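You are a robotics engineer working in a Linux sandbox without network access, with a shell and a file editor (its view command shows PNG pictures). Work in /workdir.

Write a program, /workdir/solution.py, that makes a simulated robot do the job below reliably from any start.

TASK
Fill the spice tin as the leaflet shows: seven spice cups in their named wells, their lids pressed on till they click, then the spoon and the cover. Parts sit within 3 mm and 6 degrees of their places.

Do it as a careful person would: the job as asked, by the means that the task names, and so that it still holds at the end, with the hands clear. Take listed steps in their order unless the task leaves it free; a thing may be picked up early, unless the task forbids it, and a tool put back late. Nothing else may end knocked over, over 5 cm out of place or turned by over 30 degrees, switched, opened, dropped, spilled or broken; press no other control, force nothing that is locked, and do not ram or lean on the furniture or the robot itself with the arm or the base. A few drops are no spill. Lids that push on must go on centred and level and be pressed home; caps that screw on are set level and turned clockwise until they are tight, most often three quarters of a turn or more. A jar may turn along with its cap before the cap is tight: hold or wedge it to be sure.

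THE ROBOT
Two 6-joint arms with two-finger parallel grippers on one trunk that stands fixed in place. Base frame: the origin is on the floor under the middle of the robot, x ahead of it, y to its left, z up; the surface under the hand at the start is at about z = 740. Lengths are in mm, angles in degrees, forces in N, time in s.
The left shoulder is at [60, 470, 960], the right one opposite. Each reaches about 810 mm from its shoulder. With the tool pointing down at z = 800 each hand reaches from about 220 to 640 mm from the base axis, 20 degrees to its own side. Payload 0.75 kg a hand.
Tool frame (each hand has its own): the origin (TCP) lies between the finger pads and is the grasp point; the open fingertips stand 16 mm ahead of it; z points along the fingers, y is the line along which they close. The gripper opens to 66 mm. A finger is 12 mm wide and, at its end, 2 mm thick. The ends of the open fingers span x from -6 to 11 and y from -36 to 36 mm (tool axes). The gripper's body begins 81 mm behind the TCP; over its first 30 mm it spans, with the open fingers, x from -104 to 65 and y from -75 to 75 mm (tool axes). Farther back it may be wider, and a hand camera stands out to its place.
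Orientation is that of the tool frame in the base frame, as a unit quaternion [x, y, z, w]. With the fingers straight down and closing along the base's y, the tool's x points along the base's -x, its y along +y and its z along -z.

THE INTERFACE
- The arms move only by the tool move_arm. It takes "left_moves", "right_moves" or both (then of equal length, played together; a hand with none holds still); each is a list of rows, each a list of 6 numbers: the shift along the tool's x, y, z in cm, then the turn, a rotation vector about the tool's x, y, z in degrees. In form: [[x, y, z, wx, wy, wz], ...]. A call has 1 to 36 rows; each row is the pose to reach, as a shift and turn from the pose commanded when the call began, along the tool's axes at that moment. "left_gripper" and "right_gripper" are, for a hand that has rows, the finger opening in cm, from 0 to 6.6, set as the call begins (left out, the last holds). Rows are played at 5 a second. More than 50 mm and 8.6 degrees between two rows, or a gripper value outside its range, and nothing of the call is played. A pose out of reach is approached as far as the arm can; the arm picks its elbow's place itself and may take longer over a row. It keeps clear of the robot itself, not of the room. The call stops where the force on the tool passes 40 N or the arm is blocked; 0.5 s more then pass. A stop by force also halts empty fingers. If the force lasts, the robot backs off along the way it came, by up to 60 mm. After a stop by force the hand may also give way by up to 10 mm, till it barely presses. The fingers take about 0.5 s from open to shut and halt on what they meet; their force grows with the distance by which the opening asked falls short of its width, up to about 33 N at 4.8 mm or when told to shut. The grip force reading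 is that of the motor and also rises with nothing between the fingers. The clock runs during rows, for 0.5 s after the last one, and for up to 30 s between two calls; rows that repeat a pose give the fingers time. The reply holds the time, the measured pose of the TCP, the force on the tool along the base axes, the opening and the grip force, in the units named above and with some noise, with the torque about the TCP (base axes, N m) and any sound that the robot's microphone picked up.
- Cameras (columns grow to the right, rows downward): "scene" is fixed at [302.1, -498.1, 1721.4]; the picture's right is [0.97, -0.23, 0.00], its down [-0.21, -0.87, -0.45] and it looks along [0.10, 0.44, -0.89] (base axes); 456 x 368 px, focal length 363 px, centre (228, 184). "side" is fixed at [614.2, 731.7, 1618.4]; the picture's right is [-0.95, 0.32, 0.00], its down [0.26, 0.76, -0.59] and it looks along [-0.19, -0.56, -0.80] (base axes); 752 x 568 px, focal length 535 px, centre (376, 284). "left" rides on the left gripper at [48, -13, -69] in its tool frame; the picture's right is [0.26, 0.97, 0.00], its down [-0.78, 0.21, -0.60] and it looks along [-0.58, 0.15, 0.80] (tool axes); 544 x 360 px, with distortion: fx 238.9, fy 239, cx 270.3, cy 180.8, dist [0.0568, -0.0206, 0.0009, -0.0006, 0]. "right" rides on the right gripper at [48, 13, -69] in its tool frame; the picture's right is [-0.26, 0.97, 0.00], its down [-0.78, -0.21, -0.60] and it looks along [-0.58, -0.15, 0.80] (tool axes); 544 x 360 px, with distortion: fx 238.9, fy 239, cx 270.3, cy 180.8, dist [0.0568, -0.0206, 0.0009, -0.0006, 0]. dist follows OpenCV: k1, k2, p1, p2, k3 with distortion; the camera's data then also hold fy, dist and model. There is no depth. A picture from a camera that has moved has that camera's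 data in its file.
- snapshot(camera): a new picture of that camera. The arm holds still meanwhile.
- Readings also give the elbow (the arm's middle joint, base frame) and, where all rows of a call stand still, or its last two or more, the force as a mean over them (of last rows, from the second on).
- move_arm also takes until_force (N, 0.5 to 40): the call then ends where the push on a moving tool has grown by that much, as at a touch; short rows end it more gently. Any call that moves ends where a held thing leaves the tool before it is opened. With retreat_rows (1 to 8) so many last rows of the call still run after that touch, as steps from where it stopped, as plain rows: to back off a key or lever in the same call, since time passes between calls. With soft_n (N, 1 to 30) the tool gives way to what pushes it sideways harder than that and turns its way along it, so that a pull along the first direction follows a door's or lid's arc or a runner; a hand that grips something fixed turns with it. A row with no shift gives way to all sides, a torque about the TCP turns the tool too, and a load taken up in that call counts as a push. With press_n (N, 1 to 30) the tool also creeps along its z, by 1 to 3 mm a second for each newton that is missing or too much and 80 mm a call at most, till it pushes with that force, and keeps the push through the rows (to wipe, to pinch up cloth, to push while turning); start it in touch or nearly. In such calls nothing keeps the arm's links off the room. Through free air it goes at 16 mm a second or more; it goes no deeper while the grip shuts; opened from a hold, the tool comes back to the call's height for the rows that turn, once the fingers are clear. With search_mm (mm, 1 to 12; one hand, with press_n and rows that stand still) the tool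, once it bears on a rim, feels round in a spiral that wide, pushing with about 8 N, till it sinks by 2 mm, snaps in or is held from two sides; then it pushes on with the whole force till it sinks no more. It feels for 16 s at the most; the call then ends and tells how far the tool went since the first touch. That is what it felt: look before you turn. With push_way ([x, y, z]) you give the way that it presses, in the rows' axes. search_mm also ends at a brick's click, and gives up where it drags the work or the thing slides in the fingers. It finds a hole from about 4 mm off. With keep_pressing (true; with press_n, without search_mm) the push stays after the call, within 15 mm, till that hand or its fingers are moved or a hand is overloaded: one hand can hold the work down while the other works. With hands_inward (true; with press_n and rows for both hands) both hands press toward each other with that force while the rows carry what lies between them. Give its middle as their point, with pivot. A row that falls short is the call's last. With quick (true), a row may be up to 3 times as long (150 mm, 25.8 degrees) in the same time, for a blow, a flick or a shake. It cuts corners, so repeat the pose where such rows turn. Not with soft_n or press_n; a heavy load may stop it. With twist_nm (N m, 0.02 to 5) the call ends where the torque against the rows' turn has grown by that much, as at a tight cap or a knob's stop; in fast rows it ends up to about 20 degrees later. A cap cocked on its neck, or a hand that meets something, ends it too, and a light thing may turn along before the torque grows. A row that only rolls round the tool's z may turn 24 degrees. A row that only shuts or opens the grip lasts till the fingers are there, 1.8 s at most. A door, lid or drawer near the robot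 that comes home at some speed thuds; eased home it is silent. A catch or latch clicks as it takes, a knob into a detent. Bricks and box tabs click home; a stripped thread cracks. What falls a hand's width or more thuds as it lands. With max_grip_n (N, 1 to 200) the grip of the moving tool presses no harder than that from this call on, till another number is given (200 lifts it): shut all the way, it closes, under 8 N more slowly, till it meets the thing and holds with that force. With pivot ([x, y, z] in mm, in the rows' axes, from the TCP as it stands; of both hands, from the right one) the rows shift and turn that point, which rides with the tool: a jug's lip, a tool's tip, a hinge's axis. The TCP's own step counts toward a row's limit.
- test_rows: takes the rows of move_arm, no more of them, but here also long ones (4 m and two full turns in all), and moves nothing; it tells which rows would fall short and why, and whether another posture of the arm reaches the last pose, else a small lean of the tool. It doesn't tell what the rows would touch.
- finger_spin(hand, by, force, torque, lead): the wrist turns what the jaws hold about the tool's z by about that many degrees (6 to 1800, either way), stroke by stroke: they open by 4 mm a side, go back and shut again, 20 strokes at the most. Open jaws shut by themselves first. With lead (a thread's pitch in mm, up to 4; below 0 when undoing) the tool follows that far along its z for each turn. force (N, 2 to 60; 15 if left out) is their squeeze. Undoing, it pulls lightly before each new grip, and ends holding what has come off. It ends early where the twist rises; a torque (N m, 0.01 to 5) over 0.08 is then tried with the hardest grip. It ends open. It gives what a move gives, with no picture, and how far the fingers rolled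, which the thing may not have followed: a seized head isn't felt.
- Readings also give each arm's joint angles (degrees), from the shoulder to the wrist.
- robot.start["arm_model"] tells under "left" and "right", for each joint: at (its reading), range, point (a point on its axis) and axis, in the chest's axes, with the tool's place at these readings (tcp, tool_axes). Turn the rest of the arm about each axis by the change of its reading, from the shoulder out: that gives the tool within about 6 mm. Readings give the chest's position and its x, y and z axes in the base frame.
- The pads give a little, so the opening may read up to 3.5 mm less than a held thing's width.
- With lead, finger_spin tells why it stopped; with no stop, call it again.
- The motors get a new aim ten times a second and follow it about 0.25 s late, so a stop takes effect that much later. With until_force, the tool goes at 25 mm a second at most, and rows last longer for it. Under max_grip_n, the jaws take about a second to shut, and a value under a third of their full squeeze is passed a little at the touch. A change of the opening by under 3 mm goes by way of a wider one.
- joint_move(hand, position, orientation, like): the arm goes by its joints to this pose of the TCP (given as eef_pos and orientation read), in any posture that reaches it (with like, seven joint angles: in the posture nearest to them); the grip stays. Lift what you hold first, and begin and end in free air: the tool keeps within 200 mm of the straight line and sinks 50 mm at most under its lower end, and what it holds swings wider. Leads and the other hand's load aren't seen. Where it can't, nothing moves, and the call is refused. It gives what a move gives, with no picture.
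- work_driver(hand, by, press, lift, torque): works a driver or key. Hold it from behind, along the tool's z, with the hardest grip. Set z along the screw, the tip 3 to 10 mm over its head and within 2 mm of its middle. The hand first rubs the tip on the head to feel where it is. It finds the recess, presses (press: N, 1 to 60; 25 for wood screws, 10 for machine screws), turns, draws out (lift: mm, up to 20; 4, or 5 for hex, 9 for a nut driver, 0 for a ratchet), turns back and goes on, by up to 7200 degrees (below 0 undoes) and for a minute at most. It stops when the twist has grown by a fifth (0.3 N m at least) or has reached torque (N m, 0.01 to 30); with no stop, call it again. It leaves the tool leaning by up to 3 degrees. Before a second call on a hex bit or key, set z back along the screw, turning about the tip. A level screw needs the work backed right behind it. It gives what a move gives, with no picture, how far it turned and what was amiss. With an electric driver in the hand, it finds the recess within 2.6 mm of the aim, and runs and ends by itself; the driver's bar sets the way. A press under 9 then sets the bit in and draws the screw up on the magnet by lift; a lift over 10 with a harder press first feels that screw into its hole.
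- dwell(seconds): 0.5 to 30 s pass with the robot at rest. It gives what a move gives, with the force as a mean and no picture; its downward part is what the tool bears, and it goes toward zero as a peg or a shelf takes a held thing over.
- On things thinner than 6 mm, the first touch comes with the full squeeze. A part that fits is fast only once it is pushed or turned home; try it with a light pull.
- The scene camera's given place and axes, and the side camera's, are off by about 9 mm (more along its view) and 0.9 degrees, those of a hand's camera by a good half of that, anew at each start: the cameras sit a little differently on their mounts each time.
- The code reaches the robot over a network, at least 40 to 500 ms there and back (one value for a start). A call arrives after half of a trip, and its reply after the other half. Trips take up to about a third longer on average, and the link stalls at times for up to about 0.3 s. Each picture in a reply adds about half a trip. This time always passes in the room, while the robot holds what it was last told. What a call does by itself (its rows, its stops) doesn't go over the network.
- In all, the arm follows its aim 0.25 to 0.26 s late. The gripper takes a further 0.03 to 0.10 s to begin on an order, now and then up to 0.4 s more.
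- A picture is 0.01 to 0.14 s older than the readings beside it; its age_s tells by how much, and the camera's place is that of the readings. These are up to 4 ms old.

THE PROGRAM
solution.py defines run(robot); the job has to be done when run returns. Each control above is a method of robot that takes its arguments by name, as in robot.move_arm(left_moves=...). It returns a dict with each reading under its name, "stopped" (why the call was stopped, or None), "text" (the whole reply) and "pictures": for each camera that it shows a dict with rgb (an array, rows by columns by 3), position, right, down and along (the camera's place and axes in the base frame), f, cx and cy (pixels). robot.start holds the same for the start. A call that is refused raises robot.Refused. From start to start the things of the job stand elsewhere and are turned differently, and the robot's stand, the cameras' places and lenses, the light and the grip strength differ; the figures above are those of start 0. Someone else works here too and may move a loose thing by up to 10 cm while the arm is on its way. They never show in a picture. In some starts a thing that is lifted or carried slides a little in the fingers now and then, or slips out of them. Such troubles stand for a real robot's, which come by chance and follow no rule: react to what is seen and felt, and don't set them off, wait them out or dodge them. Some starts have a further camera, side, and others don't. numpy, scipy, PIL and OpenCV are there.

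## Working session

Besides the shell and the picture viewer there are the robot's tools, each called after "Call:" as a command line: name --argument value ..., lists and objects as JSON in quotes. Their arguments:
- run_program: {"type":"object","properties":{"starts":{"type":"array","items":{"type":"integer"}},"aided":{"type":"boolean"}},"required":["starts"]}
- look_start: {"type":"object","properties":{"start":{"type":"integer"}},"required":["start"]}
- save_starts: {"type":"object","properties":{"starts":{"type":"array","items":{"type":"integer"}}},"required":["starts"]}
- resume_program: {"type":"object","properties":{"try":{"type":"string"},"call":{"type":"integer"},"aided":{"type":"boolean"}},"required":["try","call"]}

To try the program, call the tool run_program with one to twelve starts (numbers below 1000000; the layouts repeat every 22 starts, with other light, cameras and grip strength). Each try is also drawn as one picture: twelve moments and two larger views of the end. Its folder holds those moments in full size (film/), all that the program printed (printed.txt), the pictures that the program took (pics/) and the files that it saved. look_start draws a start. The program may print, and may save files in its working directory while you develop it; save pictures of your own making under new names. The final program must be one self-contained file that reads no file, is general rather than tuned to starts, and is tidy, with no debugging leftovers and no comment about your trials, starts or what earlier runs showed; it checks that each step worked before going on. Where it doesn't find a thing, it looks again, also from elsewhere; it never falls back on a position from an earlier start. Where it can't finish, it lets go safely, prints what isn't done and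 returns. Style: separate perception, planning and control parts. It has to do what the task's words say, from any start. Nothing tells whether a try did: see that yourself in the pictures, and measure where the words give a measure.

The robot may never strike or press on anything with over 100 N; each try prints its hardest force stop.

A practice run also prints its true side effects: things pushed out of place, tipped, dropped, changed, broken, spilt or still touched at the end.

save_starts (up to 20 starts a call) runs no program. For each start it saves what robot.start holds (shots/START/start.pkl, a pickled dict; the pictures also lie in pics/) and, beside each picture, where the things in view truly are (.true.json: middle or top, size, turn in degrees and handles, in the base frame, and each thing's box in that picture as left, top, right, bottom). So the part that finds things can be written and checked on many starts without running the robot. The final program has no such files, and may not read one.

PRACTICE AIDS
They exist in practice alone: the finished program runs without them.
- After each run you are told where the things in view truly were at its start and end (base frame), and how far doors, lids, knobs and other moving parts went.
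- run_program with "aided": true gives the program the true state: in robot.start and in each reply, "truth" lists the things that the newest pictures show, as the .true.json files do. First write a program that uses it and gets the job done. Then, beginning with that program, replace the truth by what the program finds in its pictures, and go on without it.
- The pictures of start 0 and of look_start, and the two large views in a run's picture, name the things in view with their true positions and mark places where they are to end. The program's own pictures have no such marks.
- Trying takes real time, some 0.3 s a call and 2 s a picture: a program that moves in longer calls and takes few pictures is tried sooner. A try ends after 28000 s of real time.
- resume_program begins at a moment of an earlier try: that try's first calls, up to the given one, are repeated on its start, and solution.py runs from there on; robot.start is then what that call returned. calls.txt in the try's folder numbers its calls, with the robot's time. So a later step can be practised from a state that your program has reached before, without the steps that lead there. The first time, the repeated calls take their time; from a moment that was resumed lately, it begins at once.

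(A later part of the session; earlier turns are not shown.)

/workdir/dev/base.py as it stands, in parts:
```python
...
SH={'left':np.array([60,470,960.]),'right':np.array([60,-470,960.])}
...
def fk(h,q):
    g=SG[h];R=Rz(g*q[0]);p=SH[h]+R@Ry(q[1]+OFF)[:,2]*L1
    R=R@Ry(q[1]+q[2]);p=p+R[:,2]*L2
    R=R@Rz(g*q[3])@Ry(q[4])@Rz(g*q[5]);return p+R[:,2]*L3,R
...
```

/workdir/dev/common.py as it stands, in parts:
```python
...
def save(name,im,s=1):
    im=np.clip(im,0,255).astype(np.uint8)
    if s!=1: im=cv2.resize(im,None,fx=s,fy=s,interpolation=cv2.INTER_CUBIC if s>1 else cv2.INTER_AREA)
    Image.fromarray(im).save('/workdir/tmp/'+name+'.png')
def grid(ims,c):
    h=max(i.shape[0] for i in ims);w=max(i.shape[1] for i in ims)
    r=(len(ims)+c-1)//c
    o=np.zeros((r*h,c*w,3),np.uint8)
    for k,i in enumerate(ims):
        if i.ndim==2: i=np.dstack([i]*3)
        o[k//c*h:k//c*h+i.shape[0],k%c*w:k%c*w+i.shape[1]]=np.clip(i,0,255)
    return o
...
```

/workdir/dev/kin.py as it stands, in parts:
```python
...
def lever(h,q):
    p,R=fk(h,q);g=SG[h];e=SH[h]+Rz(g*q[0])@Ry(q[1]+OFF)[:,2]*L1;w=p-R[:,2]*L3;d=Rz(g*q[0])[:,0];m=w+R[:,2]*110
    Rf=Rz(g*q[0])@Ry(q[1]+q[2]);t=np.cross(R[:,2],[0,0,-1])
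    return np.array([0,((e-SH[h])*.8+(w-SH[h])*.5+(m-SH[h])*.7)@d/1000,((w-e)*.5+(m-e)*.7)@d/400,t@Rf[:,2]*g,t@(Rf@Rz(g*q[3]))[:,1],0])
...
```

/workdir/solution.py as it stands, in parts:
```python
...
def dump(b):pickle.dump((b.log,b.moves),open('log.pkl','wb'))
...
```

Call:
run_program --starts '[7,0,5]' --aided true

```text
start 7: the program ran to its end; ended at 96 s after 92 calls; force stops 0; side effects: none; picture: runs/006_start7/film.png
truly, at the start (base frame, mm): spice tin middle [438.0, 40.0, 760.0], turned -90.0 degrees; garam masala cup middle [271.0, 349.0, 761.0], turned 134.0 degrees; turmeric cup middle [608.0, 425.0, 761.0], turned 95.0 degrees; chilli cup middle [234.0, 200.0, 761.0], turned -130.0 degrees; cardamom cup middle [418.0, 367.0, 761.0], turned -107.0 degrees; mustard cup middle [679.0, 322.0, 761.0], turned 26.0 degrees; coriander cup middle [546.0, 222.0, 761.0], turned -130.0 degrees; mace cup middle [471.0, 475.0, 761.0], turned -128.0 degrees; spice spoon middle [360.0, -118.0, 774.0], turned -85.0 degrees; tin cover middle [450.0, -260.0, 787.0], turned -90.0 degrees; cup lid middle [324.0, 226.0, 751.0], turned 170.0 degrees; cup lid middle [241.0, 61.0, 751.0], turned -77.0 degrees; cup lid middle [242.0, -58.0, 751.0], turned 41.0 degrees; cup lid middle [260.0, -140.0, 751.0], turned -90.0 degrees; cup lid middle [276.0, -276.0, 751.0], turned -92.0 degrees; cup lid middle [476.0, -460.0, 751.0], turned -119.0 degrees
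truly, at the end (base frame, mm): spice tin middle [438.0, 40.0, 760.0], turned -90.0 degrees; garam masala cup middle [271.0, 349.0, 761.0], turned 134.0 degrees; turmeric cup middle [608.0, 425.0, 761.0], turned 95.0 degrees; chilli cup middle [234.0, 200.0, 761.0], turned -130.0 degrees; cardamom cup middle [418.0, 367.0, 761.0], turned -107.0 degrees; mustard cup middle [679.0, 322.0, 761.0], turned 26.0 degrees; coriander cup middle [546.0, 222.0, 761.0], turned -130.0 degrees; mace cup middle [471.0, 475.0, 761.0], turned -128.0 degrees; spice spoon middle [360.0, -118.0, 774.0], turned -85.0 degrees; tin cover middle [450.0, -260.0, 787.0], turned -90.0 degrees; cup lid middle [324.0, 226.0, 751.0], turned 170.0 degrees; cup lid middle [241.0, 61.0, 751.0], turned -77.0 degrees; cup lid middle [242.0, -58.0, 751.0], turned 41.0 degrees; cup lid middle [260.0, -140.0, 751.0], turned -90.0 degrees; cup lid middle [276.0, -276.0, 751.0], turned -92.0 degrees; cup lid middle [476.0, -460.0, 751.0], turned -119.0 degrees
[ 1.1 -1.3 -5.6] 1.8 None
[ 1.2  1.6 -6.1] 3.6 None

start 0: the program ran to its end; ended at 102 s after 92 calls; force stops 0; side effects: none; picture: runs/006_start0/film.png
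truly, at the start (base frame, mm): spice tin middle [560.0, 84.0, 760.0], turned -90.0 degrees; garam masala cup middle [573.0, 494.0, 761.0], turned 113.0 degrees; turmeric cup middle [476.0, 548.0, 761.0], turned -6.0 degrees; chilli cup middle [351.0, 309.0, 761.0], turned 8.0 degrees; cardamom cup middle [754.0, 382.0, 761.0], turned -99.0 degrees; mustard cup middle [422.0, 469.0, 761.0], turned -3.0 degrees; coriander cup middle [608.0, 280.0, 761.0], turned -20.0 degrees; mace cup middle [513.0, 387.0, 761.0], turned 93.0 degrees; spice spoon middle [438.0, -70.0, 774.0], turned -90.0 degrees; tin cover middle [550.0, -210.0, 787.0], turned -90.0 degrees; cup lid middle [354.0, 202.0, 751.0], turned 163.0 degrees; cup lid middle [331.0, 451.0, 751.0], turned -104.0 degrees; cup lid middle [363.0, 28.0, 751.0], turned -63.0 degrees; cup lid middle [365.0, -68.0, 751.0], turned -81.0 degrees; cup lid middle [351.0, -223.0, 751.0], turned -105.0 degrees; cup lid middle [304.0, -372.0, 751.0], turned 114.0 degrees
truly, at the end (base frame, mm): spice tin middle [560.0, 84.0, 760.0], turned -90.0 degrees; garam masala cup middle [573.0, 494.0, 761.0], turned 113.0 degrees; turmeric cup middle [476.0, 548.0, 761.0], turned -6.0 degrees; chilli cup middle [351.0, 309.0, 761.0], turned 8.0 degrees; cardamom cup middle [754.0, 382.0, 761.0], turned -99.0 degrees; mustard cup middle [422.0, 469.0, 761.0], turned -3.0 degrees; coriander cup middle [608.0, 280.0, 761.0], turned -20.0 degrees; mace cup middle [513.0, 387.0, 761.0], turned 93.0 degrees; spice spoon middle [438.0, -70.0, 774.0], turned -90.0 degrees; tin cover middle [550.0, -210.0, 787.0], turned -90.0 degrees; cup lid middle [354.0, 202.0, 751.0], turned 163.0 degrees; cup lid middle [331.0, 451.0, 751.0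], turned -104.0 degrees; cup lid middle [363.0, 28.0, 751.0], turned -63.0 degrees; cup lid middle [365.0, -68.0, 751.0], turned -81.0 degrees; cup lid middle [351.0, -223.0, 751.0], turned -105.0 degrees; cup lid middle [304.0, -372.0, 751.0], turned 114.0 degrees
[ 0.7 -0.9 -5.9] 1.8 None
[ 1.   1.2 -5.9] 3.9 None

start 5: the program ran to its end; ended at 105 s after 92 calls; force stops 0; side effects: none; picture: runs/006_start5/film.png
truly, at the start (base frame, mm): spice tin middle [571.0, 12.0, 760.0], turned -178.0 degrees; garam masala cup middle [707.0, 450.0, 761.0], turned -18.0 degrees; turmeric cup middle [397.0, 486.0, 761.0], turned 107.0 degrees; chilli cup middle [397.0, 114.0, 761.0], turned 178.0 degrees; cardamom cup middle [617.0, 447.0, 761.0], turned 26.0 degrees; mustard cup middle [416.0, 275.0, 761.0], turned 8.0 degrees; coriander cup middle [309.0, 230.0, 761.0], turned -151.0 degrees; mace cup middle [504.0, 380.0, 761.0], turned -48.0 degrees; spice spoon middle [433.0, -193.0, 774.0], turned -92.0 degrees; tin cover middle [604.0, -309.0, 787.0], turned -88.0 degrees; cup lid middle [406.0, 372.0, 751.0], turned 59.0 degrees; cup lid middle [380.0, 2.0, 751.0], turned 81.0 degrees; cup lid middle [355.0, -89.0, 751.0], turned -15.0 degrees; cup lid middle [315.0, -187.0, 751.0], turned -23.0 degrees; cup lid middle [324.0, -470.0, 751.0], turned 124.0 degrees; cup lid middle [367.0, -362.0, 751.0], turned -141.0 degrees
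truly, at the end (base frame, mm): spice tin middle [571.0, 12.0, 760.0], turned -178.0 degrees; garam masala cup middle [707.0, 450.0, 761.0], turned -18.0 degrees; turmeric cup middle [397.0, 486.0, 761.0], turned 107.0 degrees; chilli cup middle [397.0, 114.0, 761.0], turned 178.0 degrees; cardamom cup middle [617.0, 447.0, 761.0], turned 26.0 degrees; mustard cup middle [416.0, 275.0, 761.0], turned 8.0 degrees; coriander cup middle [309.0, 230.0, 761.0], turned -151.0 degrees; mace cup middle [504.0, 380.0, 761.0], turned -48.0 degrees; spice spoon middle [433.0, -193.0, 774.0], turned -92.0 degrees; tin cover middle [604.0, -309.0, 787.0], turned -88.0 degrees; cup lid middle [406.0, 372.0, 751.0], turned 59.0 degrees; cup lid middle [380.0, 2.0, 751.0], turned 81.0 degrees; cup lid middle [355.0, -89.0, 751.0], turned -15.0 degrees; cup lid middle [315.0, -187.0, 751.0], turned -23.0 degrees; cup lid middle [324.0, -470.0, 751.0], turned 124.0 degrees; cup lid middle [367.0, -362.0, 751.0], turned -141.0 degrees
[ 0.8 -1.8 -5.9] 2.1 None
[ 1.1  1.3 -5.9] 4.0 None
```

```bash
cd /workdir/dev; cat > t.py <<'E'
from kin import *
for n in (7,0,5):
  L,M=pickle.load(open(f'../runs/006_start{n}/log.pkl','rb'))
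  for h in SH:
    S=[m for m in M if m['h']==h];Q=np.array([np.delete(m['r'][h+'_joint angles'],2) for m in S]);C=np.degrees([m['q1'] for m in S]);D=np.diff(Q,axis=0);E=(Q-C)[1:]
    LV=np.array([lever(h,np.radians(q)) for q in Q[1:]]);out=[]
    for j in range(6):
        k=abs(D[:,j])>.35;s=np.sign(D[k,j]);A=np.column_stack([s*0+1,LV[k,j],-s,-s*abs(LV[k,j])]);x=np.linalg.lstsq(A,E[k,j],rcond=None)[0];out.append(f'{x} {(A@x-E[k,j]).std():.2f}')
    print(n,h,' | '.join(out))
print(LV[::9])
E
python3 t.py
```

```text
7 left [-0.    0.    0.12  0.  ] 0.14 | [0.43 0.81 0.12 0.82] 0.15 | [-1.67  2.78  0.51 -0.01] 0.27 | [ 0.    0.59  0.2  -0.17] 0.15 | [-0.18  0.39  0.13  0.02] 0.22 | [-0.08  0.    0.3   0.  ] 0.26
7 right [-0.07  0.    0.2   0.  ] 0.15 | [0.39 0.91 0.23 0.75] 0.23 | [-2.79  3.94  0.74 -0.46] 0.33 | [ 0.05  0.25  0.1  -0.01] 0.20 | [ 0.16 -0.48  0.09  0.12] 0.24 | [-0.22  0.    0.35  0.  ] 0.23
0 left [-0.04  0.    0.2   0.  ] 0.19 | [-0.02  1.66  0.24  0.61] 0.31 | [ 2.49 -2.22  1.27 -1.07] 0.53 | [ 0.02  0.51  0.15 -0.04] 0.14 | [-0.28  1.24  0.18 -0.1 ] 0.30 | [-0.08  0.    0.34  0.  ] 0.21
0 right [-0.02  0.    0.13  0.  ] 0.18 | [0.14 1.23 0.26 0.48] 0.21 | [ 0.51 -0.04  0.87 -0.4 ] 0.41 | [0.04 0.2  0.14 0.05] 0.17 | [0.01 0.72 0.14 0.04] 0.23 | [-0.09  0.    0.27  0.  ] 0.31
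5 left [-0.07  0.    0.12  0.  ] 0.16 | [-0.04  1.6   0.2   0.66] 0.20 | [-0.12  0.82  0.87 -0.59] 0.41 | [ 0.1   0.74  0.19 -0.08] 0.14 | [ 0.06 -0.28  0.18 -0.07] 0.29 | [-0.13  0.    0.32  0.  ] 0.19
5 right [-0.05  0.    0.25  0.  ] 0.16 | [0.32 1.2  0.4  0.3 ] 0.25 | [ 0.61 -0.13  0.46  0.06] 0.38 | [ 0.02 -0.03  0.17 -0.04] 0.16 | [-0.22  1.01  0.2  -0.4 ] 0.25 | [-0.17  0.    0.23  0.  ] 0.20
[[ 0.    0.3   0.72 -0.02 -0.1   0.  ]
 [ 0.    0.49  0.8  -0.12  0.15  0.  ]
 [ 0.    0.67  0.87 -0.04  0.32  0.  ]
 [ 0.    0.87  0.92 -0.25  0.23  0.  ]
 [ 0.    0.94  0.96 -0.16  0.34  0.  ]]
```

```bash
cd /workdir/dev; cat > t.py <<'E'
from kin import *
np.set_printoptions(precision=1)
L,M=pickle.load(open(f'../runs/006_start0/log.pkl','rb'));h='left'
S=[m for m in M if m['h']==h];Q=np.array([np.delete(m['r'][h+'_joint angles'],2) for m in S]);C=np.degrees([m['q1'] for m in S]);D=np.diff(Q,axis=0);E=(Q-C)[1:]
for i in range(0,len(E)):
  if i>15:print(Q[i+1,1:3],D[i],E[i],fk(h,np.radians(Q[i+1]))[0]-S[i+1]['r'][h+'_eef_pos'],S[i+1]['r']['stopped'] or '',S[i+1]['r']['text'].split('chest axes')[1].split('\n')[1:])
E
python3 t.py
```

```text
[  4.5 117.4] [-1.7 -0.2 -1.7 -1.7 -2.2 -0.4] [ 0.4  1.1  1.  -0.   0.2  0.7] [-0.   0.1  0.1]  []
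[20.1 95.7] [  1.7  15.6 -21.7  -6.2   1.2  25. ] [-0.4 -0.1  1.6  0.  -0.1 -0.6] [ 0.1 -0.2  0.1]  []
[21.7 92.9] [ 2.1  1.6 -2.8 -1.8  1.  -1.1] [-0.2  0.2  1.3  0.2 -0.3  0.5] [0.2 0.2 0.6]  []
[21.2 94.3] [-1.5 -0.5  1.4  1.1 -1.5  1.4] [ 0.2  1.7  0.2 -0.   0.  -0.3] [ 0.2 -0.3 -0.2]  []
[19.6 96.3] [-2.5 -1.6  2.   2.   2.2 -0.9] [ 0.1  1.9 -0.1 -0.2 -0.2  0.2] [0.4 0.1 0.4]  []
[19.7 95.4] [ 1.6  0.1 -0.9 -1.6 -1.5  1.5] [-0.4  0.4  1.1  0.   0.2 -0.6] [-0.4  0.1 -0.2]  []
[22. 93.] [ 1.6  2.3 -2.4  1.7 -1.8 -1.3] [-0.2  0.2  0.9 -0.1  0.6  0.1] [-0.1  0.  -0.2]  []
[21.4 94. ] [-2.3 -0.6  1.  -1.3  1.5  0.5] [-0.   1.8  0.1  0.3 -0.2 -0.7] [ 0.5 -0.4  0. ]  []
[21.8 92.9] [ 1.6  0.4 -1.1  0.8  2.   1.3] [-0.1  0.5  0.9 -0.2  0.1 -0.6] [-0.1 -0.3 -0.4]  []
[21.2 94.8] [ 2.2 -0.6  1.9 -2.1 -2.  -1.2] [-0.2  1.6  0.3  0.1 -0.1  0.4] [-0.1  0.3 -0.2]  []
[40.6 62.8] [ -6.   19.4 -32.   13.9  13.6 -31.5] [ 0.   0.4  1.5 -0.1 -0.6  0.2] [0.2 0.2 0.4]  []
[42.1 60.6] [-2.   1.5 -2.2  1.3  2.3  1.1] [-0.   0.6  1.  -0.1 -0.1 -0.5] [-0.3  0.4 -0.4]  []
[41.9 60.6] [ 2.3 -0.2  0.  -2.  -1.6 -1.6] [-0.1  2.3 -0.2  0.   0.2  0.2] [0.4 0.4 0.4]  []
[41.8 63.9] [-1.9 -0.1  3.3  1.2  1.3 -1.8] [ 0.2  0.5  1.1 -0.2 -0.6 -0. ] [0.  0.1 0.1]  []
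[41.2 63.3] [ 1.8 -0.6 -0.6 -1.8 -1.2  1.3] [-0.1  1.5  1.9  0.1 -0.2 -0.3] [-0.1 -0.2  0.4]  []
[41.4 64. ] [ 2.3  0.2  0.7  1.5 -1.1  1.9] [-0.1 -0.2  1.1 -0.3 -0.1 -0.6] [-0.  -0.2  0. ]  []
[40.7 62.2] [-1.3 -0.7 -1.8  1.2  1.8 -1. ] [ 0.3  1.6  1.7 -0.5 -0.2  0.5] [ 0.2 -0.2  0.5]  []
[41.4 62.8] [-2.5  0.7  0.6 -0.8 -1.1  0.1] [ 0.1  0.3  0.5  0.2 -0.  -0.6] [0.1 0.1 0.1]  []
[41.3 60.5] [ 1.3 -0.1 -2.3 -2.5  1.9 -0.5] [-0.1  2.4  0.3 -0.1  0.6  0.6] [-0.4 -0.2 -0.1]  []
[51.9 42.2] [  2.5  10.6 -18.3  -6.9  -0.9  26.6] [-0.3  1.  -0.   0.1  0.7 -0.3] [-0.3 -0.1  0.5]  []
[54.1 43.3] [ 2.4  2.2  1.1  1.4  1.9 -1.4] [-0.2  0.9 -0.7 -0.3  0.4  0.3] [0.5 0.1 0.2]  []
[54.3 41.9] [-2.   0.2 -1.4 -1.5 -0.8  1.8] [ 0.   2.4 -0.3 -0.1  1.  -0.3] [-0.2 -0.3 -0.1]  []
[52.7 44.2] [ 1.1 -1.6  2.3  1.8 -2.9 -1.3] [-0.3  2.8 -0.4 -0.4  0.6  0.4] [ 0.2  0.3 -0.1]  []
[53.  41.9] [-1.7  0.3 -2.3 -0.9  2.1  1.2] [-0.1  1.6 -0.5  0.1  0.7 -0.3] [ 0.1  0.4 -0.7]  []
[52.1 44.4] [-1.9 -0.9  2.5 -1.9  1.3  1.6] [ 0.1  2.7 -0.2  0.   0.2 -0.3] [ 0.2 -0.4  0.5]  []
[53.2 42.8] [ 1.8  1.1 -1.6  1.7 -1.6 -0.8] [-0.   1.5  0.  -0.1  0.2  0.3] [-0.1  0.2 -0. ]  []
[52.8 44.1] [-2.4 -0.4  1.3 -2.1 -2.5 -1.5] [-0.   2.8 -0.1  0.2  0.   0.1] [-0.  -0.7 -0.2]  []
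[53.  43.8] [ 2.   0.2 -0.3  0.9  1.5  1.2] [ 0.1  0.7  1.1 -0.2 -0.4 -0.2] [ 0.2  0.2 -0.2]  []
```

```bash
cd /workdir; mkdir -p src
cat > src/00_head.py <<'E'
"""Fills the spice tin as its leaflet shows: seven cups, their lids, the spoon, the cover.

Lengths are in mm and angles in radians, unless a name says otherwise. Heights of things are counted from the table.
"""
import itertools

import cv2
import numpy as np
from scipy.ndimage import gaussian_filter1d, maximum_filter
from scipy.optimize import linear_sum_assignment
from scipy.spatial.transform import Rotation

E
cat > src/10_kin.py <<'E'

# ======================================================================================================================
# Geometry and the arm's kinematics
# ======================================================================================================================

HANDS = ("left", "right")
SIDE = {"left": 1.0, "right": -1.0}
UP = np.array([0.0, 0.0, 1.0])
DEG = np.pi / 180
TABLE = 740.0

UPPER_ARM, UPPER_ARM_BEND, FOREARM, HAND_LENGTH = 305.84, 11.22 * DEG, 300.0, 199.75
JOINT_LOW = np.array([-120, -70, 24, -150, 6, -171]) * DEG
JOINT_HIGH = np.array([120, 68, 168, 150, 122, 171]) * DEG
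STIFFNESS = np.array([43.0, 265.0, 227.0, 10.4, 37.0, 10.4]) * 1000      # N mm per radian


def rot_y(a):
    c, s = np.cos(a), np.sin(a)
    return np.array([[c, 0, s], [0, 1, 0], [-s, 0, c]])


def rot_z(a):
    c, s = np.cos(a), np.sin(a)
    return np.array([[c, -s, 0], [s, c, 0], [0, 0, 1]])


def rot(vector):
    return cv2.Rodrigues(np.asarray(vector, float))[0]


def rot_vector(matrix):
    return Rotation.from_matrix(matrix).as_rotvec()


def wrap(angle, period=2 * np.pi):
    return (angle + period / 2) % period - period / 2


def norm(v):
    return np.linalg.norm(v, axis=-1)


def unit(v):
    return v / np.maximum(norm(v), 1e-9)[..., None]


def bearing(v):
    return np.arctan2(v[1], v[0])


def heading(angle):
    return np.array([np.cos(angle), np.sin(angle), 0.0])


def ring(count):
    """Level unit vectors, evenly spread round a circle."""
    a = (np.arange(count) + 0.3) * 2 * np.pi / count
    return np.column_stack([np.cos(a), np.sin(a), np.zeros(count)])


def at_height(point, height):
    return np.array([point[0], point[1], TABLE + height])


class Pose:
    """A place p with axes R. `a @ b` chains two poses, and `a(points)` carries points out of a's frame."""

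    def __init__(self, p=(0, 0, 0), R=np.eye(3)):
        self.p, self.R = np.asarray(p, float), R

    def __matmul__(self, other):
        return Pose(self.p + self.R @ other.p, self.R @ other.R)

    def __call__(self, points):
        return np.asarray(points, float) @ self.R.T + self.p

    def inverse(self):
        return Pose(-self.R.T @ self.p, self.R.T)

    def shifted(self, by):
        return Pose(self.p + by, self.R)

    def nudged(self, x):
        """The pose after a shift x[:3] and a turn x[3:], both in its own axes."""
        return self @ Pose(x[:3], rot(x[3:]))

    def step_to(self, other):
        """The nudge that leads to the other pose."""
        return np.r_[self.R.T @ (other.p - self.p), rot_vector(self.R.T @ other.R)]


def shoulder(hand):
    return np.array([60.0, 470.0 * SIDE[hand], 960.0])


def tool_axes(head, lean):
    """The fingers close along a level line and lean by `lean` toward the bearing `head`, the camera's side."""
    along = np.sin(lean) * heading(head) - np.cos(lean) * UP
    back = np.cos(lean) * heading(head) + np.sin(lean) * UP
    return np.column_stack([back, np.cross(along, back), along])


def forward(hand, q):
    sign = -SIDE[hand]
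    waist = rot_z(sign * q[0])
    forearm = waist @ rot_y(q[1] + q[2])
    tool = forearm @ rot_z(sign * q[3]) @ rot_y(q[4]) @ rot_z(sign * q[5])
    elbow = shoulder(hand) + waist @ rot_y(q[1] + UPPER_ARM_BEND)[:, 2] * UPPER_ARM
    return Pose(elbow + forearm[:, 2] * FOREARM + tool[:, 2] * HAND_LENGTH, tool)


def inverse(hand, pose):
    """The elbow-up joint angles for a tool pose. Beyond the reach the elbow comes out straight, below its limit."""
    sign = -SIDE[hand]
    wrist = pose.p - pose.R[:, 2] * HAND_LENGTH - shoulder(hand)
    cos_bend = np.clip((wrist @ wrist - UPPER_ARM ** 2 - FOREARM ** 2) / (2 * UPPER_ARM * FOREARM), -1, 1)
    bend = np.arccos(cos_bend)
    lift = np.arctan2(norm(wrist[:2]), wrist[2]) - np.arctan2(FOREARM * np.sin(bend), UPPER_ARM + FOREARM * cos_bend)
    m = (rot_z(bearing(wrist)) @ rot_y(lift + bend)).T @ pose.R
    return np.array([sign * bearing(wrist), lift - UPPER_ARM_BEND, bend + UPPER_ARM_BEND,
                     sign * np.arctan2(m[1, 2], m[0, 2]), np.arccos(np.clip(m[2, 2], -1, 1)),
                     sign * np.arctan2(m[2, 1], -m[2, 0])])


def in_range(q):
    return bool(np.all(q > JOINT_LOW) and np.all(q < JOINT_HIGH))


def jacobian(hand, q, point=(0, 0, 0)):
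    """How a point that rides with the tool moves with each joint."""
    here = forward(hand, q)(point)
    return np.column_stack([(forward(hand, q + e * 1e-5)(point) - here) / 1e-5 for e in np.eye(6)])

E
cat > dev/arm0.py <<'E'
class Arm:
    def __init__(self, robot, hand, offset):
        self.robot,self.hand,self.offset=robot,hand,np.radians(offset)
        self.read(robot.start);self.bias=np.zeros((2,6));self.way=np.ones(6);self.aim=None
    def read(self,r):
        self.reply=r;h=self.hand;q=np.radians(np.delete(r[h+'_joint angles'],2));J=jacobian(h,q)
        self.q=q+np.linalg.solve(J.T@J/.15**2+np.eye(6)/(.03*DEG)**2,J.T@(r[h+'_eef_pos']-forward(h,q).p)/.15**2)
        self.width=r[h+'_gripper_width'];self.F=np.array(r[h+'_contact_force'])
        x=r['text'].split('chest axes')[1].split('\n')[1:]
        if x:print('   >>',x,[k for k in r if not k.startswith(('left','right'))])
    @property
    def pose(self):return forward(self.hand,self.q+self.offset)
    def joints(self,pose):return inverse(self.hand,pose)-self.offset
    def jump(self,pose):
        q=self.joints(pose);P=forward(self.hand,q)
        self.read(self.robot.joint_move(hand=self.hand,position=P.p.tolist(),orientation=Rotation.from_matrix(P.R).as_quat().tolist(),like=np.insert(q/DEG,2,0).tolist()));self.aim=q
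    def give(self,q):
        lv=(2*UPPER_ARM*np.sin(q[1]+UPPER_ARM_BEND)+1.2*FOREARM*np.sin(q[1]+q[2])+77*np.sin(q[1]+q[2]+q[4]))/1000
        return np.array([0,.25+1.15*lv,.55,0,.1,0])*DEG,np.array([.22,.22+.65*lv,.45,.16,.15,.3])*DEG
    def play(self,qs,grip=None,**kw):
        h=self.hand;P=[];a=self.aim
        for q in qs:
            s=forward(h,a).step_to(forward(h,q));n=int(max(norm(s[:3])/44,norm(s[3:])/(7.5*DEG)))+1
            P+=[a+(q-a)*k/n for k in range(1,n+1)];a=q
        while P:
            C,P=P[:20],P[20:];o=forward(h,self.aim)
            a={h+'_moves':[(o.step_to(forward(h,q))*([.1]*3+[1/DEG]*3)).tolist() for q in C]}
            if grip is not None:a[h+'_gripper']=grip/10
            self.read(self.robot.move_arm(**a,**kw));self.aim=C[-1]
            if self.reply['stopped']:raise RuntimeError(self.reply['stopped'])
    def follow(self,qs,learn=True,**kw):
        eps=np.array([.03,.05,.1,.12,.12,.3])*DEG;at=self.q.copy();aim=self.aim.copy();out=[];moved=np.zeros(6,bool)
        for q in qs:
            go=(abs(q-at)>eps)|(moved&((q-at)*self.way>0));self.way=np.where(go,np.sign(q-at),self.way);at=np.where(go,q,at);moved|=go
            sag,d=self.give(q);aim=np.where(go,q-sag+d*self.way-self.bias[(self.way>0)*1,range(6)],aim);out.append(aim)
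        self.play(out,**kw)
        if learn:
            e=np.where(moved,self.q-at,0);i=(self.way>0)*1;self.bias[i,range(6)]+=e*.9;self.bias[1-i,range(6)]+=e*.3
    def line(self,pose,step=25,**kw):
        a=self.pose;s=a.step_to(pose);n=int(max(norm(s[:3])/step,norm(s[3:])/(6*DEG)))+1
        qs=[self.joints(a.nudged(s*k/n)) for k in range(1,n+1)]
        assert in_range(qs[-1]),np.degrees(qs[-1])
        self.follow(qs,**kw);self.show('line',pose)
    def show(self,t,pose):print(t,self.hand,pose.p.round(),'err',(self.pose.p-pose.p).round(1),'dq',np.degrees(self.q-self.joints(pose)).round(2),'F',self.F,'w',self.width)
    def swing(self,pose,**kw):
        q=self.joints(pose);assert in_range(q),np.degrees(q)
        n=int(max(norm(pose.p-self.pose.p)/30,abs(q-self.q).max()/(6*DEG)))+1
        self.follow([self.q+(q-self.q)*(1-(1-k/n)**1.5) for k in range(1,n+1)],**kw);self.show('swing',pose)
    def settle(self,pose,tol=.5):
        for i in range(6):
            e=self.pose.p-pose.p
            if norm(e[:2])<tol and abs(e[2])<2.5*tol:break
            self.line(pose)
    def grip(self,w,**kw):self.play([self.aim]*2,grip=w,**kw);print('grip',w,self.width,self.reply[self.hand+'_gripper_force'],self.pose.p.round(1))
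    def push(self,F,point=(0,0,0),n=3):
        d=jacobian(self.hand,self.q+self.offset,point).T@np.array(F,float)/STIFFNESS;self.play([self.aim+d*k/n for k in range(1,n+1)]);print('push',F,self.pose.p.round(1),self.F,self.width)
import pickle
LOG=[]
def snap(a,tag='',cam=None,names=()):
    c=cam or a.hand;r=a.robot.snapshot(camera=c);LOG.append(dict(cam=c,tag=tag,pic=r['pictures'][c],read=a.reply,truth=r.get('truth'),pose=(a.pose.p,a.pose.R)));pickle.dump(LOG,open('log.pkl','wb'))
    for t in r.get('truth',[]):
        if norm((np.array(t['centre'])-a.pose.p)[:2])<30 or t['name'] in names:print('  truth',t['name'],t['centre'],t['yaw'],t['tilt'],t['foot_top_z'])
    return r
E
cat > dev/x.py <<'E'
def run(robot):
    L=Arm(robot,'left',[-1.44,0.17,-0.18,2.6,1.84,1.63]);Rr=Arm(robot,'right',[-0.73,-0.21,0.17,2.64,-0.61,2.19])
    Rr.jump(Pose([330,-470,1040],tool_axes(30*DEG,20*DEG)));L.jump(Pose([380,300,950],tool_axes(-5*DEG,25*DEG)))
    R=tool_axes(-10*DEG,10*DEG);c=np.array([271,349,740.]);t=np.array([438,40,740.])
    L.swing(Pose(c+UP*80,R));L.settle(Pose(c+UP*70,R));snap(L,'cup')
    L.line(Pose(c+UP*36,R),step=8);snap(L);L.grip(0,max_grip_n=20);snap(L)
    L.line(Pose(c+UP*100,R));snap(L)
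    R=tool_axes(-30*DEG,10*DEG)
    L.swing(Pose(t+UP*100,R));snap(L);L.line(Pose(t+UP*62,R),step=10);L.settle(Pose(t+UP*60,R));snap(L)
    L.line(Pose(t+UP*38,R),step=5,learn=False);snap(L);L.grip(62);L.line(Pose(t+UP*100,R),step=10);snap(L)
    c=np.array([324,226,740.]);R=tool_axes(-25*DEG,25*DEG)
    L.swing(Pose(c+UP*100,R),grip=30);snap(L);L.line(Pose(c+UP*50,R));L.settle(Pose(c+UP*46,R));snap(L)
    L.line(Pose(c+UP*27,R),step=6);snap(L);L.grip(0,max_grip_n=200);snap(L);L.line(Pose(c+UP*100,R));snap(L)
    L.swing(Pose(t+UP*100,R));snap(L);L.line(Pose(t+UP*76,R),step=10);L.settle(Pose(t+UP*74,R));snap(L)
    L.line(Pose(t+UP*62,R),step=4,learn=False);snap(L)
    for i in range(8):
        L.push([0,0,-3])
        if 'click' in L.reply['text']:break
    snap(L);L.push([0,0,3*(i+1)]);L.grip(30);L.line(Pose(t+UP*120,R),step=10);snap(L)
    R=tool_axes(-30*DEG,15*DEG);w=t+[59,34,0]
    L.swing(Pose(w+UP*110,R),grip=0);L.line(Pose(w+UP*25,R),step=10);snap(L,names=['spice tin'])
    for d in (20,35,50,65,82):L.line(Pose(w+UP*25+heading(.1)*d,R),step=5,learn=False)
    snap(L,names=['spice tin']);L.line(L.pose.shifted([-8,0,0]));L.line(L.pose.shifted(UP*100))
E
cat src/00* src/10* dev/arm0.py dev/x.py > solution.py
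cat > dev/last.sh <<'E'
ls -d /workdir/runs/*/ | tail -1
E
```

```text
(no output)
```

Call:
run_program --starts '[7]' --aided true

```text
start 7: the program crashed; ended at 73 s after 67 calls; force stops 0; side effects: dabba tin is still touched; picture: runs/007_start7/film.png
truly, at the start (base frame, mm): spice tin middle [438.0, 40.0, 760.0], turned -90.0 degrees; garam masala cup middle [271.0, 349.0, 761.0], turned 134.0 degrees; turmeric cup middle [608.0, 425.0, 761.0], turned 95.0 degrees; chilli cup middle [234.0, 200.0, 761.0], turned -130.0 degrees; cardamom cup middle [418.0, 367.0, 761.0], turned -107.0 degrees; mustard cup middle [679.0, 322.0, 761.0], turned 26.0 degrees; coriander cup middle [546.0, 222.0, 761.0], turned -130.0 degrees; mace cup middle [471.0, 475.0, 761.0], turned -128.0 degrees; spice spoon middle [360.0, -118.0, 774.0], turned -85.0 degrees; tin cover middle [450.0, -260.0, 787.0], turned -90.0 degrees; cup lid middle [324.0, 226.0, 751.0], turned 170.0 degrees; cup lid middle [241.0, 61.0, 751.0], turned -77.0 degrees; cup lid middle [242.0, -58.0, 751.0], turned 41.0 degrees; cup lid middle [260.0, -140.0, 751.0], turned -90.0 degrees; cup lid middle [276.0, -276.0, 751.0], turned -92.0 degrees; cup lid middle [476.0, -460.0, 751.0], turned -119.0 degrees
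truly, at the end (base frame, mm): spice tin middle [460.0, 40.0, 760.0], turned -96.0 degrees; garam masala cup middle [460.0, 41.0, 765.0], turned 109.0 degrees; turmeric cup middle [608.0, 425.0, 761.0], turned 95.0 degrees; chilli cup middle [234.0, 200.0, 761.0], turned -130.0 degrees; cardamom cup middle [418.0, 367.0, 761.0], turned -107.0 degrees; mustard cup middle [679.0, 322.0, 761.0], turned 26.0 degrees; coriander cup middle [546.0, 222.0, 761.0], turned -130.0 degrees; mace cup middle [471.0, 475.0, 761.0], turned -128.0 degrees; spice spoon middle [360.0, -118.0, 774.0], turned -85.0 degrees; tin cover middle [450.0, -260.0, 787.0], turned -90.0 degrees; cup lid middle [315.0, 229.0, 751.0], turned 166.0 degrees; cup lid middle [241.0, 61.0, 751.0], turned -77.0 degrees; cup lid middle [242.0, -58.0, 751.0], turned 41.0 degrees; cup lid middle [260.0, -140.0, 751.0], turned -90.0 degrees; cup lid middle [276.0, -276.0, 751.0], turned -92.0 degrees; cup lid middle [476.0, -460.0, 751.0], turned -119.0 degrees
4.0, 786.0]
line left [438.  40. 802.] err [ 0.3  1.9 -0.9] dq [-0.04 -0.02  0.23 -0.47  0.07  0.41] F [ 1.5 -1.7  3.4] w 0.0
  truth spice tin [437.0, 41.0, 760.0] -90.0 0 [740.0, 780.0]
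  truth garam masala cup [436.0, 42.0, 765.0] 114.0 0 [744.0, 786.0]
push [0, 0, -3] [436.4  44.7 795.5] [ 0.9 -0.9  1.7] 0.0
push [0, 0, -3] [435.5  45.1 794.1] [0.7 1.4 5.8] 0.0
push [0, 0, -3] [435.5  45.2 794. ] [ 4.1 -4.2  8.6] 0.0
push [0, 0, -3] [435.3  45.1 793.9] [ 2.8 -0.2 10.1] 0.0
push [0, 0, -3] [435.1  45.3 793.9] [ 2.5 -0.3 10.6] 0.0
push [0, 0, -3] [434.9  45.2 793.8] [ 7.7 -8.  14.7] 0.0
push [0, 0, -3] [434.5  45.4 793.6] [ 4.8 -4.4 16.4] 0.0
push [0, 0, -3] [434.3  45.7 793.5] [ 5.3 -3.9 19.3] 0.0
  truth spice tin [437.0, 41.0, 760.0] -90.0 0 [740.0, 780.0]
  truth garam masala cup [436.0, 42.0, 765.0] 114.0 0 [744.0, 786.0]
push [0, 0, 24] [435.6  44.8 794.7] [-1.2  0.8  0.6] 0.0
grip 30 30.1 0.0 [436.   43.7 794.8]
line left [438.  40. 860.] err [-0.4  0.5 -2.6] dq [-0.02  0.4  -0.37  0.25  0.58 -0.06] F [-0.6 -0.6 -5.4] w 30.1
  truth spice tin [437.0, 41.0, 760.0] -90.0 0 [740.0, 780.0]
  truth garam masala cup [437.0, 42.0, 765.0] 114.0 0 [744.0, 786.0]
swing left [497.  74. 850.] err [ 0.8 -0.3 -1.5] dq [-0.08  0.13  0.09  0.13 -0.43 -0.1 ] F [-9.6  8.8 -0.1] w 0.0
line left [497.  74. 765.] err [0.7 3.6 0.3] dq [ 0.11 -0.43  0.88 -1.68 -0.44  1.63] F [ 2.2 -0.5  2.8] w 0.0
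  truth spice tin [437.0, 41.0, 760.0] -90.0 0 [740.0, 780.0]
line left [517.  76. 765.] err [-6.9 -1.2 -5. ] dq [0.52 0.1  0.7  0.02 0.03 0.27] F [-10.9   8.4   3.6] w 0.0
line left [532.  77. 765.] err [-7.8 -4.1 -4.6] dq [ 0.61  0.26  0.26  0.62  0.28 -0.32] F [-10.    7.    1.8] w 0.0
line left [547.  79. 765.] err [-10.1  -6.9  -4. ] dq [ 0.99  0.11  0.44  0.37  0.24 -0.08] F [-12.9   9.3   3.1] w 0.0
Traceback (most recent call last):
  File "solution.py", line 231, in run
    for d in (20,35,50,65,82):L.line(Pose(w+UP*25+heading(.1)*d,R),step=5,learn=False)
                              ~~~~~~^^^^^^^^^^^^^^^^^^^^^^^^^^^^^^^^^^^^^^^^^^^^^^^^^^
  File "solution.py", line 188, in line
    assert in_range(qs[-1]),np.degrees(qs[-1])
           ~~~~~~~~^^^^^^^^
AssertionError: [  39.95724548   63.51958838   42.28952343   -5.15292181   57.54392058
 -172.09813039]
```

```bash
cd /workdir/dev; sed 's/ left//' $(sh last.sh)printed.txt | tr -s ' '; python3 -c "
from common import *
L=pickle.load(open('$(sh last.sh)log.pkl','rb'))
save('a',grid([l['pic']['rgb'][:300,60:500] for l in L],5),.85)"
```

```text
swing [271. 349. 820.] err [ 1.5 -2.2 0.5] dq [ 0.32 0.1 -0.22 -0.32 -0.26 0.32] F [ 1.2 -2.6 3.1] w 65.9
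line [271. 349. 810.] err [-0.2 0.3 0.1] dq [ 0.03 -0.13 0.18 -0.3 -0.18 0.39] F [ 0.4 -1. 3.1] w 65.9
 truth garam masala cup [271.0, 349.0, 761.0] 134.0 0 [740.0, 782.0]
line [271. 349. 776.] err [1.4 0.6 0.8] dq [-0.21 -0.07 -0.3 0.15 0.54 -0.09] F [ 0.5 -2. 2.8] w 65.9
 truth garam masala cup [271.0, 349.0, 761.0] 134.0 0 [740.0, 782.0]
grip 0 50.9 18.7 [272.1 349.8 775.9]
 truth garam masala cup [271.0, 352.0, 761.0] 135.0 0 [740.0, 782.0]
line [271. 349. 840.] err [ 1.4 0.1 -0.9] dq [-0.48 0.34 -0.13 0.6 -0.3 -1.11] F [-0.5 1.5 -5.5] w 50.9
 truth garam masala cup [271.0, 351.0, 824.0] 134.0 0 [803.0, 846.0]
swing [438. 40. 840.] err [-4. 1.2 -3.3] dq [ 0.22 -0.06 0.69 0.02 0.05 0.49] F [-8.1 10.5 -0.3] w 50.9
 truth spice tin [438.0, 40.0, 760.0] -90.0 0 [740.0, 780.0]
 truth garam masala cup [430.0, 43.0, 822.0] 114.0 1 [800.0, 843.0]
line [438. 40. 802.] err [-0.8 0.9 -2. ] dq [ 0. 0.11 0.17 0. -0.01 0.01] F [ 1.1 -2.1 1.2] w 50.9
line [438. 40. 800.] err [ 1.6 -1. -0.2] dq [-0.03 0.25 -0.41 -0.1 -0.09 -0.01] F [-7.1 6.5 0.4] w 50.9
line [438. 40. 800.] err [-1.3 -1.1 1.2] dq [ 0.2 -0.16 0.09 -0.09 0.02 -0.01] F [ 8.3 -10.1 -3.1] w 50.9
line [438. 40. 800.] err [-0.1 1.2 -0.5] dq [-0.05 -0.28 0.68 -0.1 -0.58 -0.11] F [ 2.6 -3.2 0. ] w 50.9
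line [438. 40. 800.] err [-1.1 1.9 -1.4] dq [ 0.02 0.03 0.18 -0.18 0.31 -0.01] F [-7.2 10.3 0.5] w 50.9
line [438. 40. 800.] err [-0.7 -1. -1. ] dq [ 0.08 0.06 0.1 0.11 -0.28 -0.21] F [-5. 7.9 0.8] w 50.9
line [438. 40. 800.] err [ 0.8 -0.2 0.9] dq [-0.08 0.05 -0.29 0.12 0.23 -0.21] F [-0.2 -0.3 -4.7] w 50.9
 truth spice tin [438.0, 40.0, 760.0] -90.0 0 [740.0, 780.0]
 truth garam masala cup [435.0, 42.0, 786.0] 114.0 0 [764.0, 807.0]
line [438. 40. 778.] err [1.8 0. 2.5] dq [-0.08 -0.36 0.26 -0.26 -0.44 -0.13] F [0.2 1.4 4.4] w 50.9
 truth spice tin [437.0, 41.0, 760.0] -90.0 0 [740.0, 780.0]
 truth garam masala cup [436.0, 42.0, 765.0] 114.0 1 [744.0, 787.0]
grip 62 61.8 0.1 [437.3 42.1 775.5]
line [438. 40. 840.] err [ 1.7 -1.8 2.3] dq [ 0.04 0.1 -0.61 -0.18 0.12 -0.01] F [ 0. -0.8 -4.2] w 61.8
 truth spice tin [437.0, 41.0, 760.0] -90.0 0 [740.0, 780.0]
 truth garam masala cup [436.0, 42.0, 765.0] 114.0 0 [744.0, 786.0]
swing [324. 226. 840.] err [ 0.3 -0.4 1.4] dq [ 0.04 -0.23 0.09 -0.45 -0.15 0.28] F [ 4.3 -4.8 -2.3] w 29.8
 truth cup lid [324.0, 226.0, 751.0] 170.0 0 [740.0, 763.0]
line [324. 226. 790.] err [-0.4 0.4 1.5] dq [ 0.06 -0.35 0.08 1.04 0.24 -0.4 ] F [ 1. -1.2 2.4] w 29.8
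line [324. 226. 786.] err [-0.4 0. -0.7] dq [ 0.04 0.1 0.05 -0.62 -0.05 0.19] F [-0.3 -1.2 1.5] w 29.8
 truth cup lid [324.0, 226.0, 751.0] 170.0 0 [740.0, 763.0]
line [324. 226. 767.] err [-1.1 1.2 7.7] dq [ -0.24 -1.79 0.13 12.55 -0.02 -13.41] F [-1.6 0. 2.6] w 29.8
 truth cup lid [324.0, 226.0, 751.0] 170.0 0 [740.0, 763.0]
grip 0 0.0 25.9 [323.8 227.6 775. ]
 truth cup lid [315.0, 229.0, 751.0] 166.0 0 [740.0, 763.0]
line [324. 226. 840.] err [2.6 0.5 9. ] dq [-0.05 -1.49 0.01 -0.84 0.65 0.38] F [-0.3 1.7 -4.7] w 0.0
 truth cup lid [315.0, 229.0, 751.0] 166.0 0 [740.0, 763.0]
swing [438. 40. 840.] err [ -0.1 3.9 -10. ] dq [ 0.38 0.8 0.77 -2.98 -0.5 3.36] F [-6.3 8.3 1.6] w 0.0
 truth spice tin [437.0, 41.0, 760.0] -90.0 0 [740.0, 780.0]
 truth garam masala cup [436.0, 42.0, 765.0] 114.0 0 [744.0, 786.0]
line [438. 40. 816.] err [-0.4 -0.2 -0.6] dq [ 0.17 0.28 -0.5 -0.31 0.79 0.65] F [-6.7 8.1 1.6] w 0.0
line [438. 40. 814.] err [-0.1 -1.5 1. ] dq [ 0.08 0.11 -0.48 0.29 0.44 -0.38] F [ 5.4 -7.2 -2.6] w 0.0
line [438. 40. 814.] err [16. 8.3 4.6] dq [ 0.05 0.11 0.22 -9.42 -0.16 10.02] F [ 5.5 -8.8 -2.5] w 0.0
line [438. 40. 814.] err [-2.4 -4.5 1.6] dq [-0.03 0.03 -0.59 2.49 0.12 -3.08] F [-1.7 0.9 -4.1] w 0.0
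line [438. 40. 814.] err [4.4 1.4 1.7] dq [-0.11 0.03 -0.17 -1.61 -0.06 1.62] F [ 6.4 -7.9 -2.8] w 0.0
line [438. 40. 814.] err [-0.1 -0. -0.6] dq [-0.1 0.02 0.05 0.49 -0.15 -0.68] F [ 5.8 -7.6 -1.4] w 0.0
 truth spice tin [437.0, 41.0, 760.0] -90.0 0 [740.0, 780.0]
 truth garam masala cup [436.0, 42.0, 765.0] 114.0 0 [744.0, 786.0]
line [438. 40. 802.] err [ 0.3 1.9 -0.9] dq [-0.04 -0.02 0.23 -0.47 0.07 0.41] F [ 1.5 -1.7 3.4] w 0.0
 truth spice tin [437.0, 41.0, 760.0] -90.0 0 [740.0, 780.0]
 truth garam masala cup [436.0, 42.0, 765.0] 114.0 0 [744.0, 786.0]
push [0, 0, -3] [436.4 44.7 795.5] [ 0.9 -0.9 1.7] 0.0
push [0, 0, -3] [435.5 45.1 794.1] [0.7 1.4 5.8] 0.0
push [0, 0, -3] [435.5 45.2 794. ] [ 4.1 -4.2 8.6] 0.0
push [0, 0, -3] [435.3 45.1 793.9] [ 2.8 -0.2 10.1] 0.0
push [0, 0, -3] [435.1 45.3 793.9] [ 2.5 -0.3 10.6] 0.0
push [0, 0, -3] [434.9 45.2 793.8] [ 7.7 -8. 14.7] 0.0
push [0, 0, -3] [434.5 45.4 793.6] [ 4.8 -4.4 16.4] 0.0
push [0, 0, -3] [434.3 45.7 793.5] [ 5.3 -3.9 19.3] 0.0
 truth spice tin [437.0, 41.0, 760.0] -90.0 0 [740.0, 780.0]
 truth garam masala cup [436.0, 42.0, 765.0] 114.0 0 [744.0, 786.0]
push [0, 0, 24] [435.6 44.8 794.7] [-1.2 0.8 0.6] 0.0
grip 30 30.1 0.0 [436. 43.7 794.8]
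line [438. 40. 860.] err [-0.4 0.5 -2.6] dq [-0.02 0.4 -0.37 0.25 0.58 -0.06] F [-0.6 -0.6 -5.4] w 30.1
 truth spice tin [437.0, 41.0, 760.0] -90.0 0 [740.0, 780.0]
 truth garam masala cup [437.0, 42.0, 765.0] 114.0 0 [744.0, 786.0]
swing [497. 74. 850.] err [ 0.8 -0.3 -1.5] dq [-0.08 0.13 0.09 0.13 -0.43 -0.1 ] F [-9.6 8.8 -0.1] w 0.0
line [497. 74. 765.] err [0.7 3.6 0.3] dq [ 0.11 -0.43 0.88 -1.68 -0.44 1.63] F [ 2.2 -0.5 2.8] w 0.0
 truth spice tin [437.0, 41.0, 760.0] -90.0 0 [740.0, 780.0]
line [517. 76. 765.] err [-6.9 -1.2 -5. ] dq [0.52 0.1 0.7 0.02 0.03 0.27] F [-10.9 8.4 3.6] w 0.0
line [532. 77. 765.] err [-7.8 -4.1 -4.6] dq [ 0.61 0.26 0.26 0.62 0.28 -0.32] F [-10. 7. 1.8] w 0.0
line [547. 79. 765.] err [-10.1 -6.9 -4. ] dq [ 0.99 0.11 0.44 0.37 0.24 -0.08] F [-12.9 9.3 3.1] w 0.0
Traceback (most recent call last):
 File "solution.py", line 231, in run
 for d in (20,35,50,65,82):L.line(Pose(w+UP*25+heading(.1)*d,R),step=5,learn=False)
 ~~~~~~^^^^^^^^^^^^^^^^^^^^^^^^^^^^^^^^^^^^^^^^^^^^^^^^^^
 File "solution.py", line 188, in line
 assert in_range(qs[-1]),np.degrees(qs[-1])
 ~~~~~~~~^^^^^^^^
AssertionError: [ 39.95724548 63.51958838 42.28952343 -5.15292181 57.54392058
 -172.09813039]
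```

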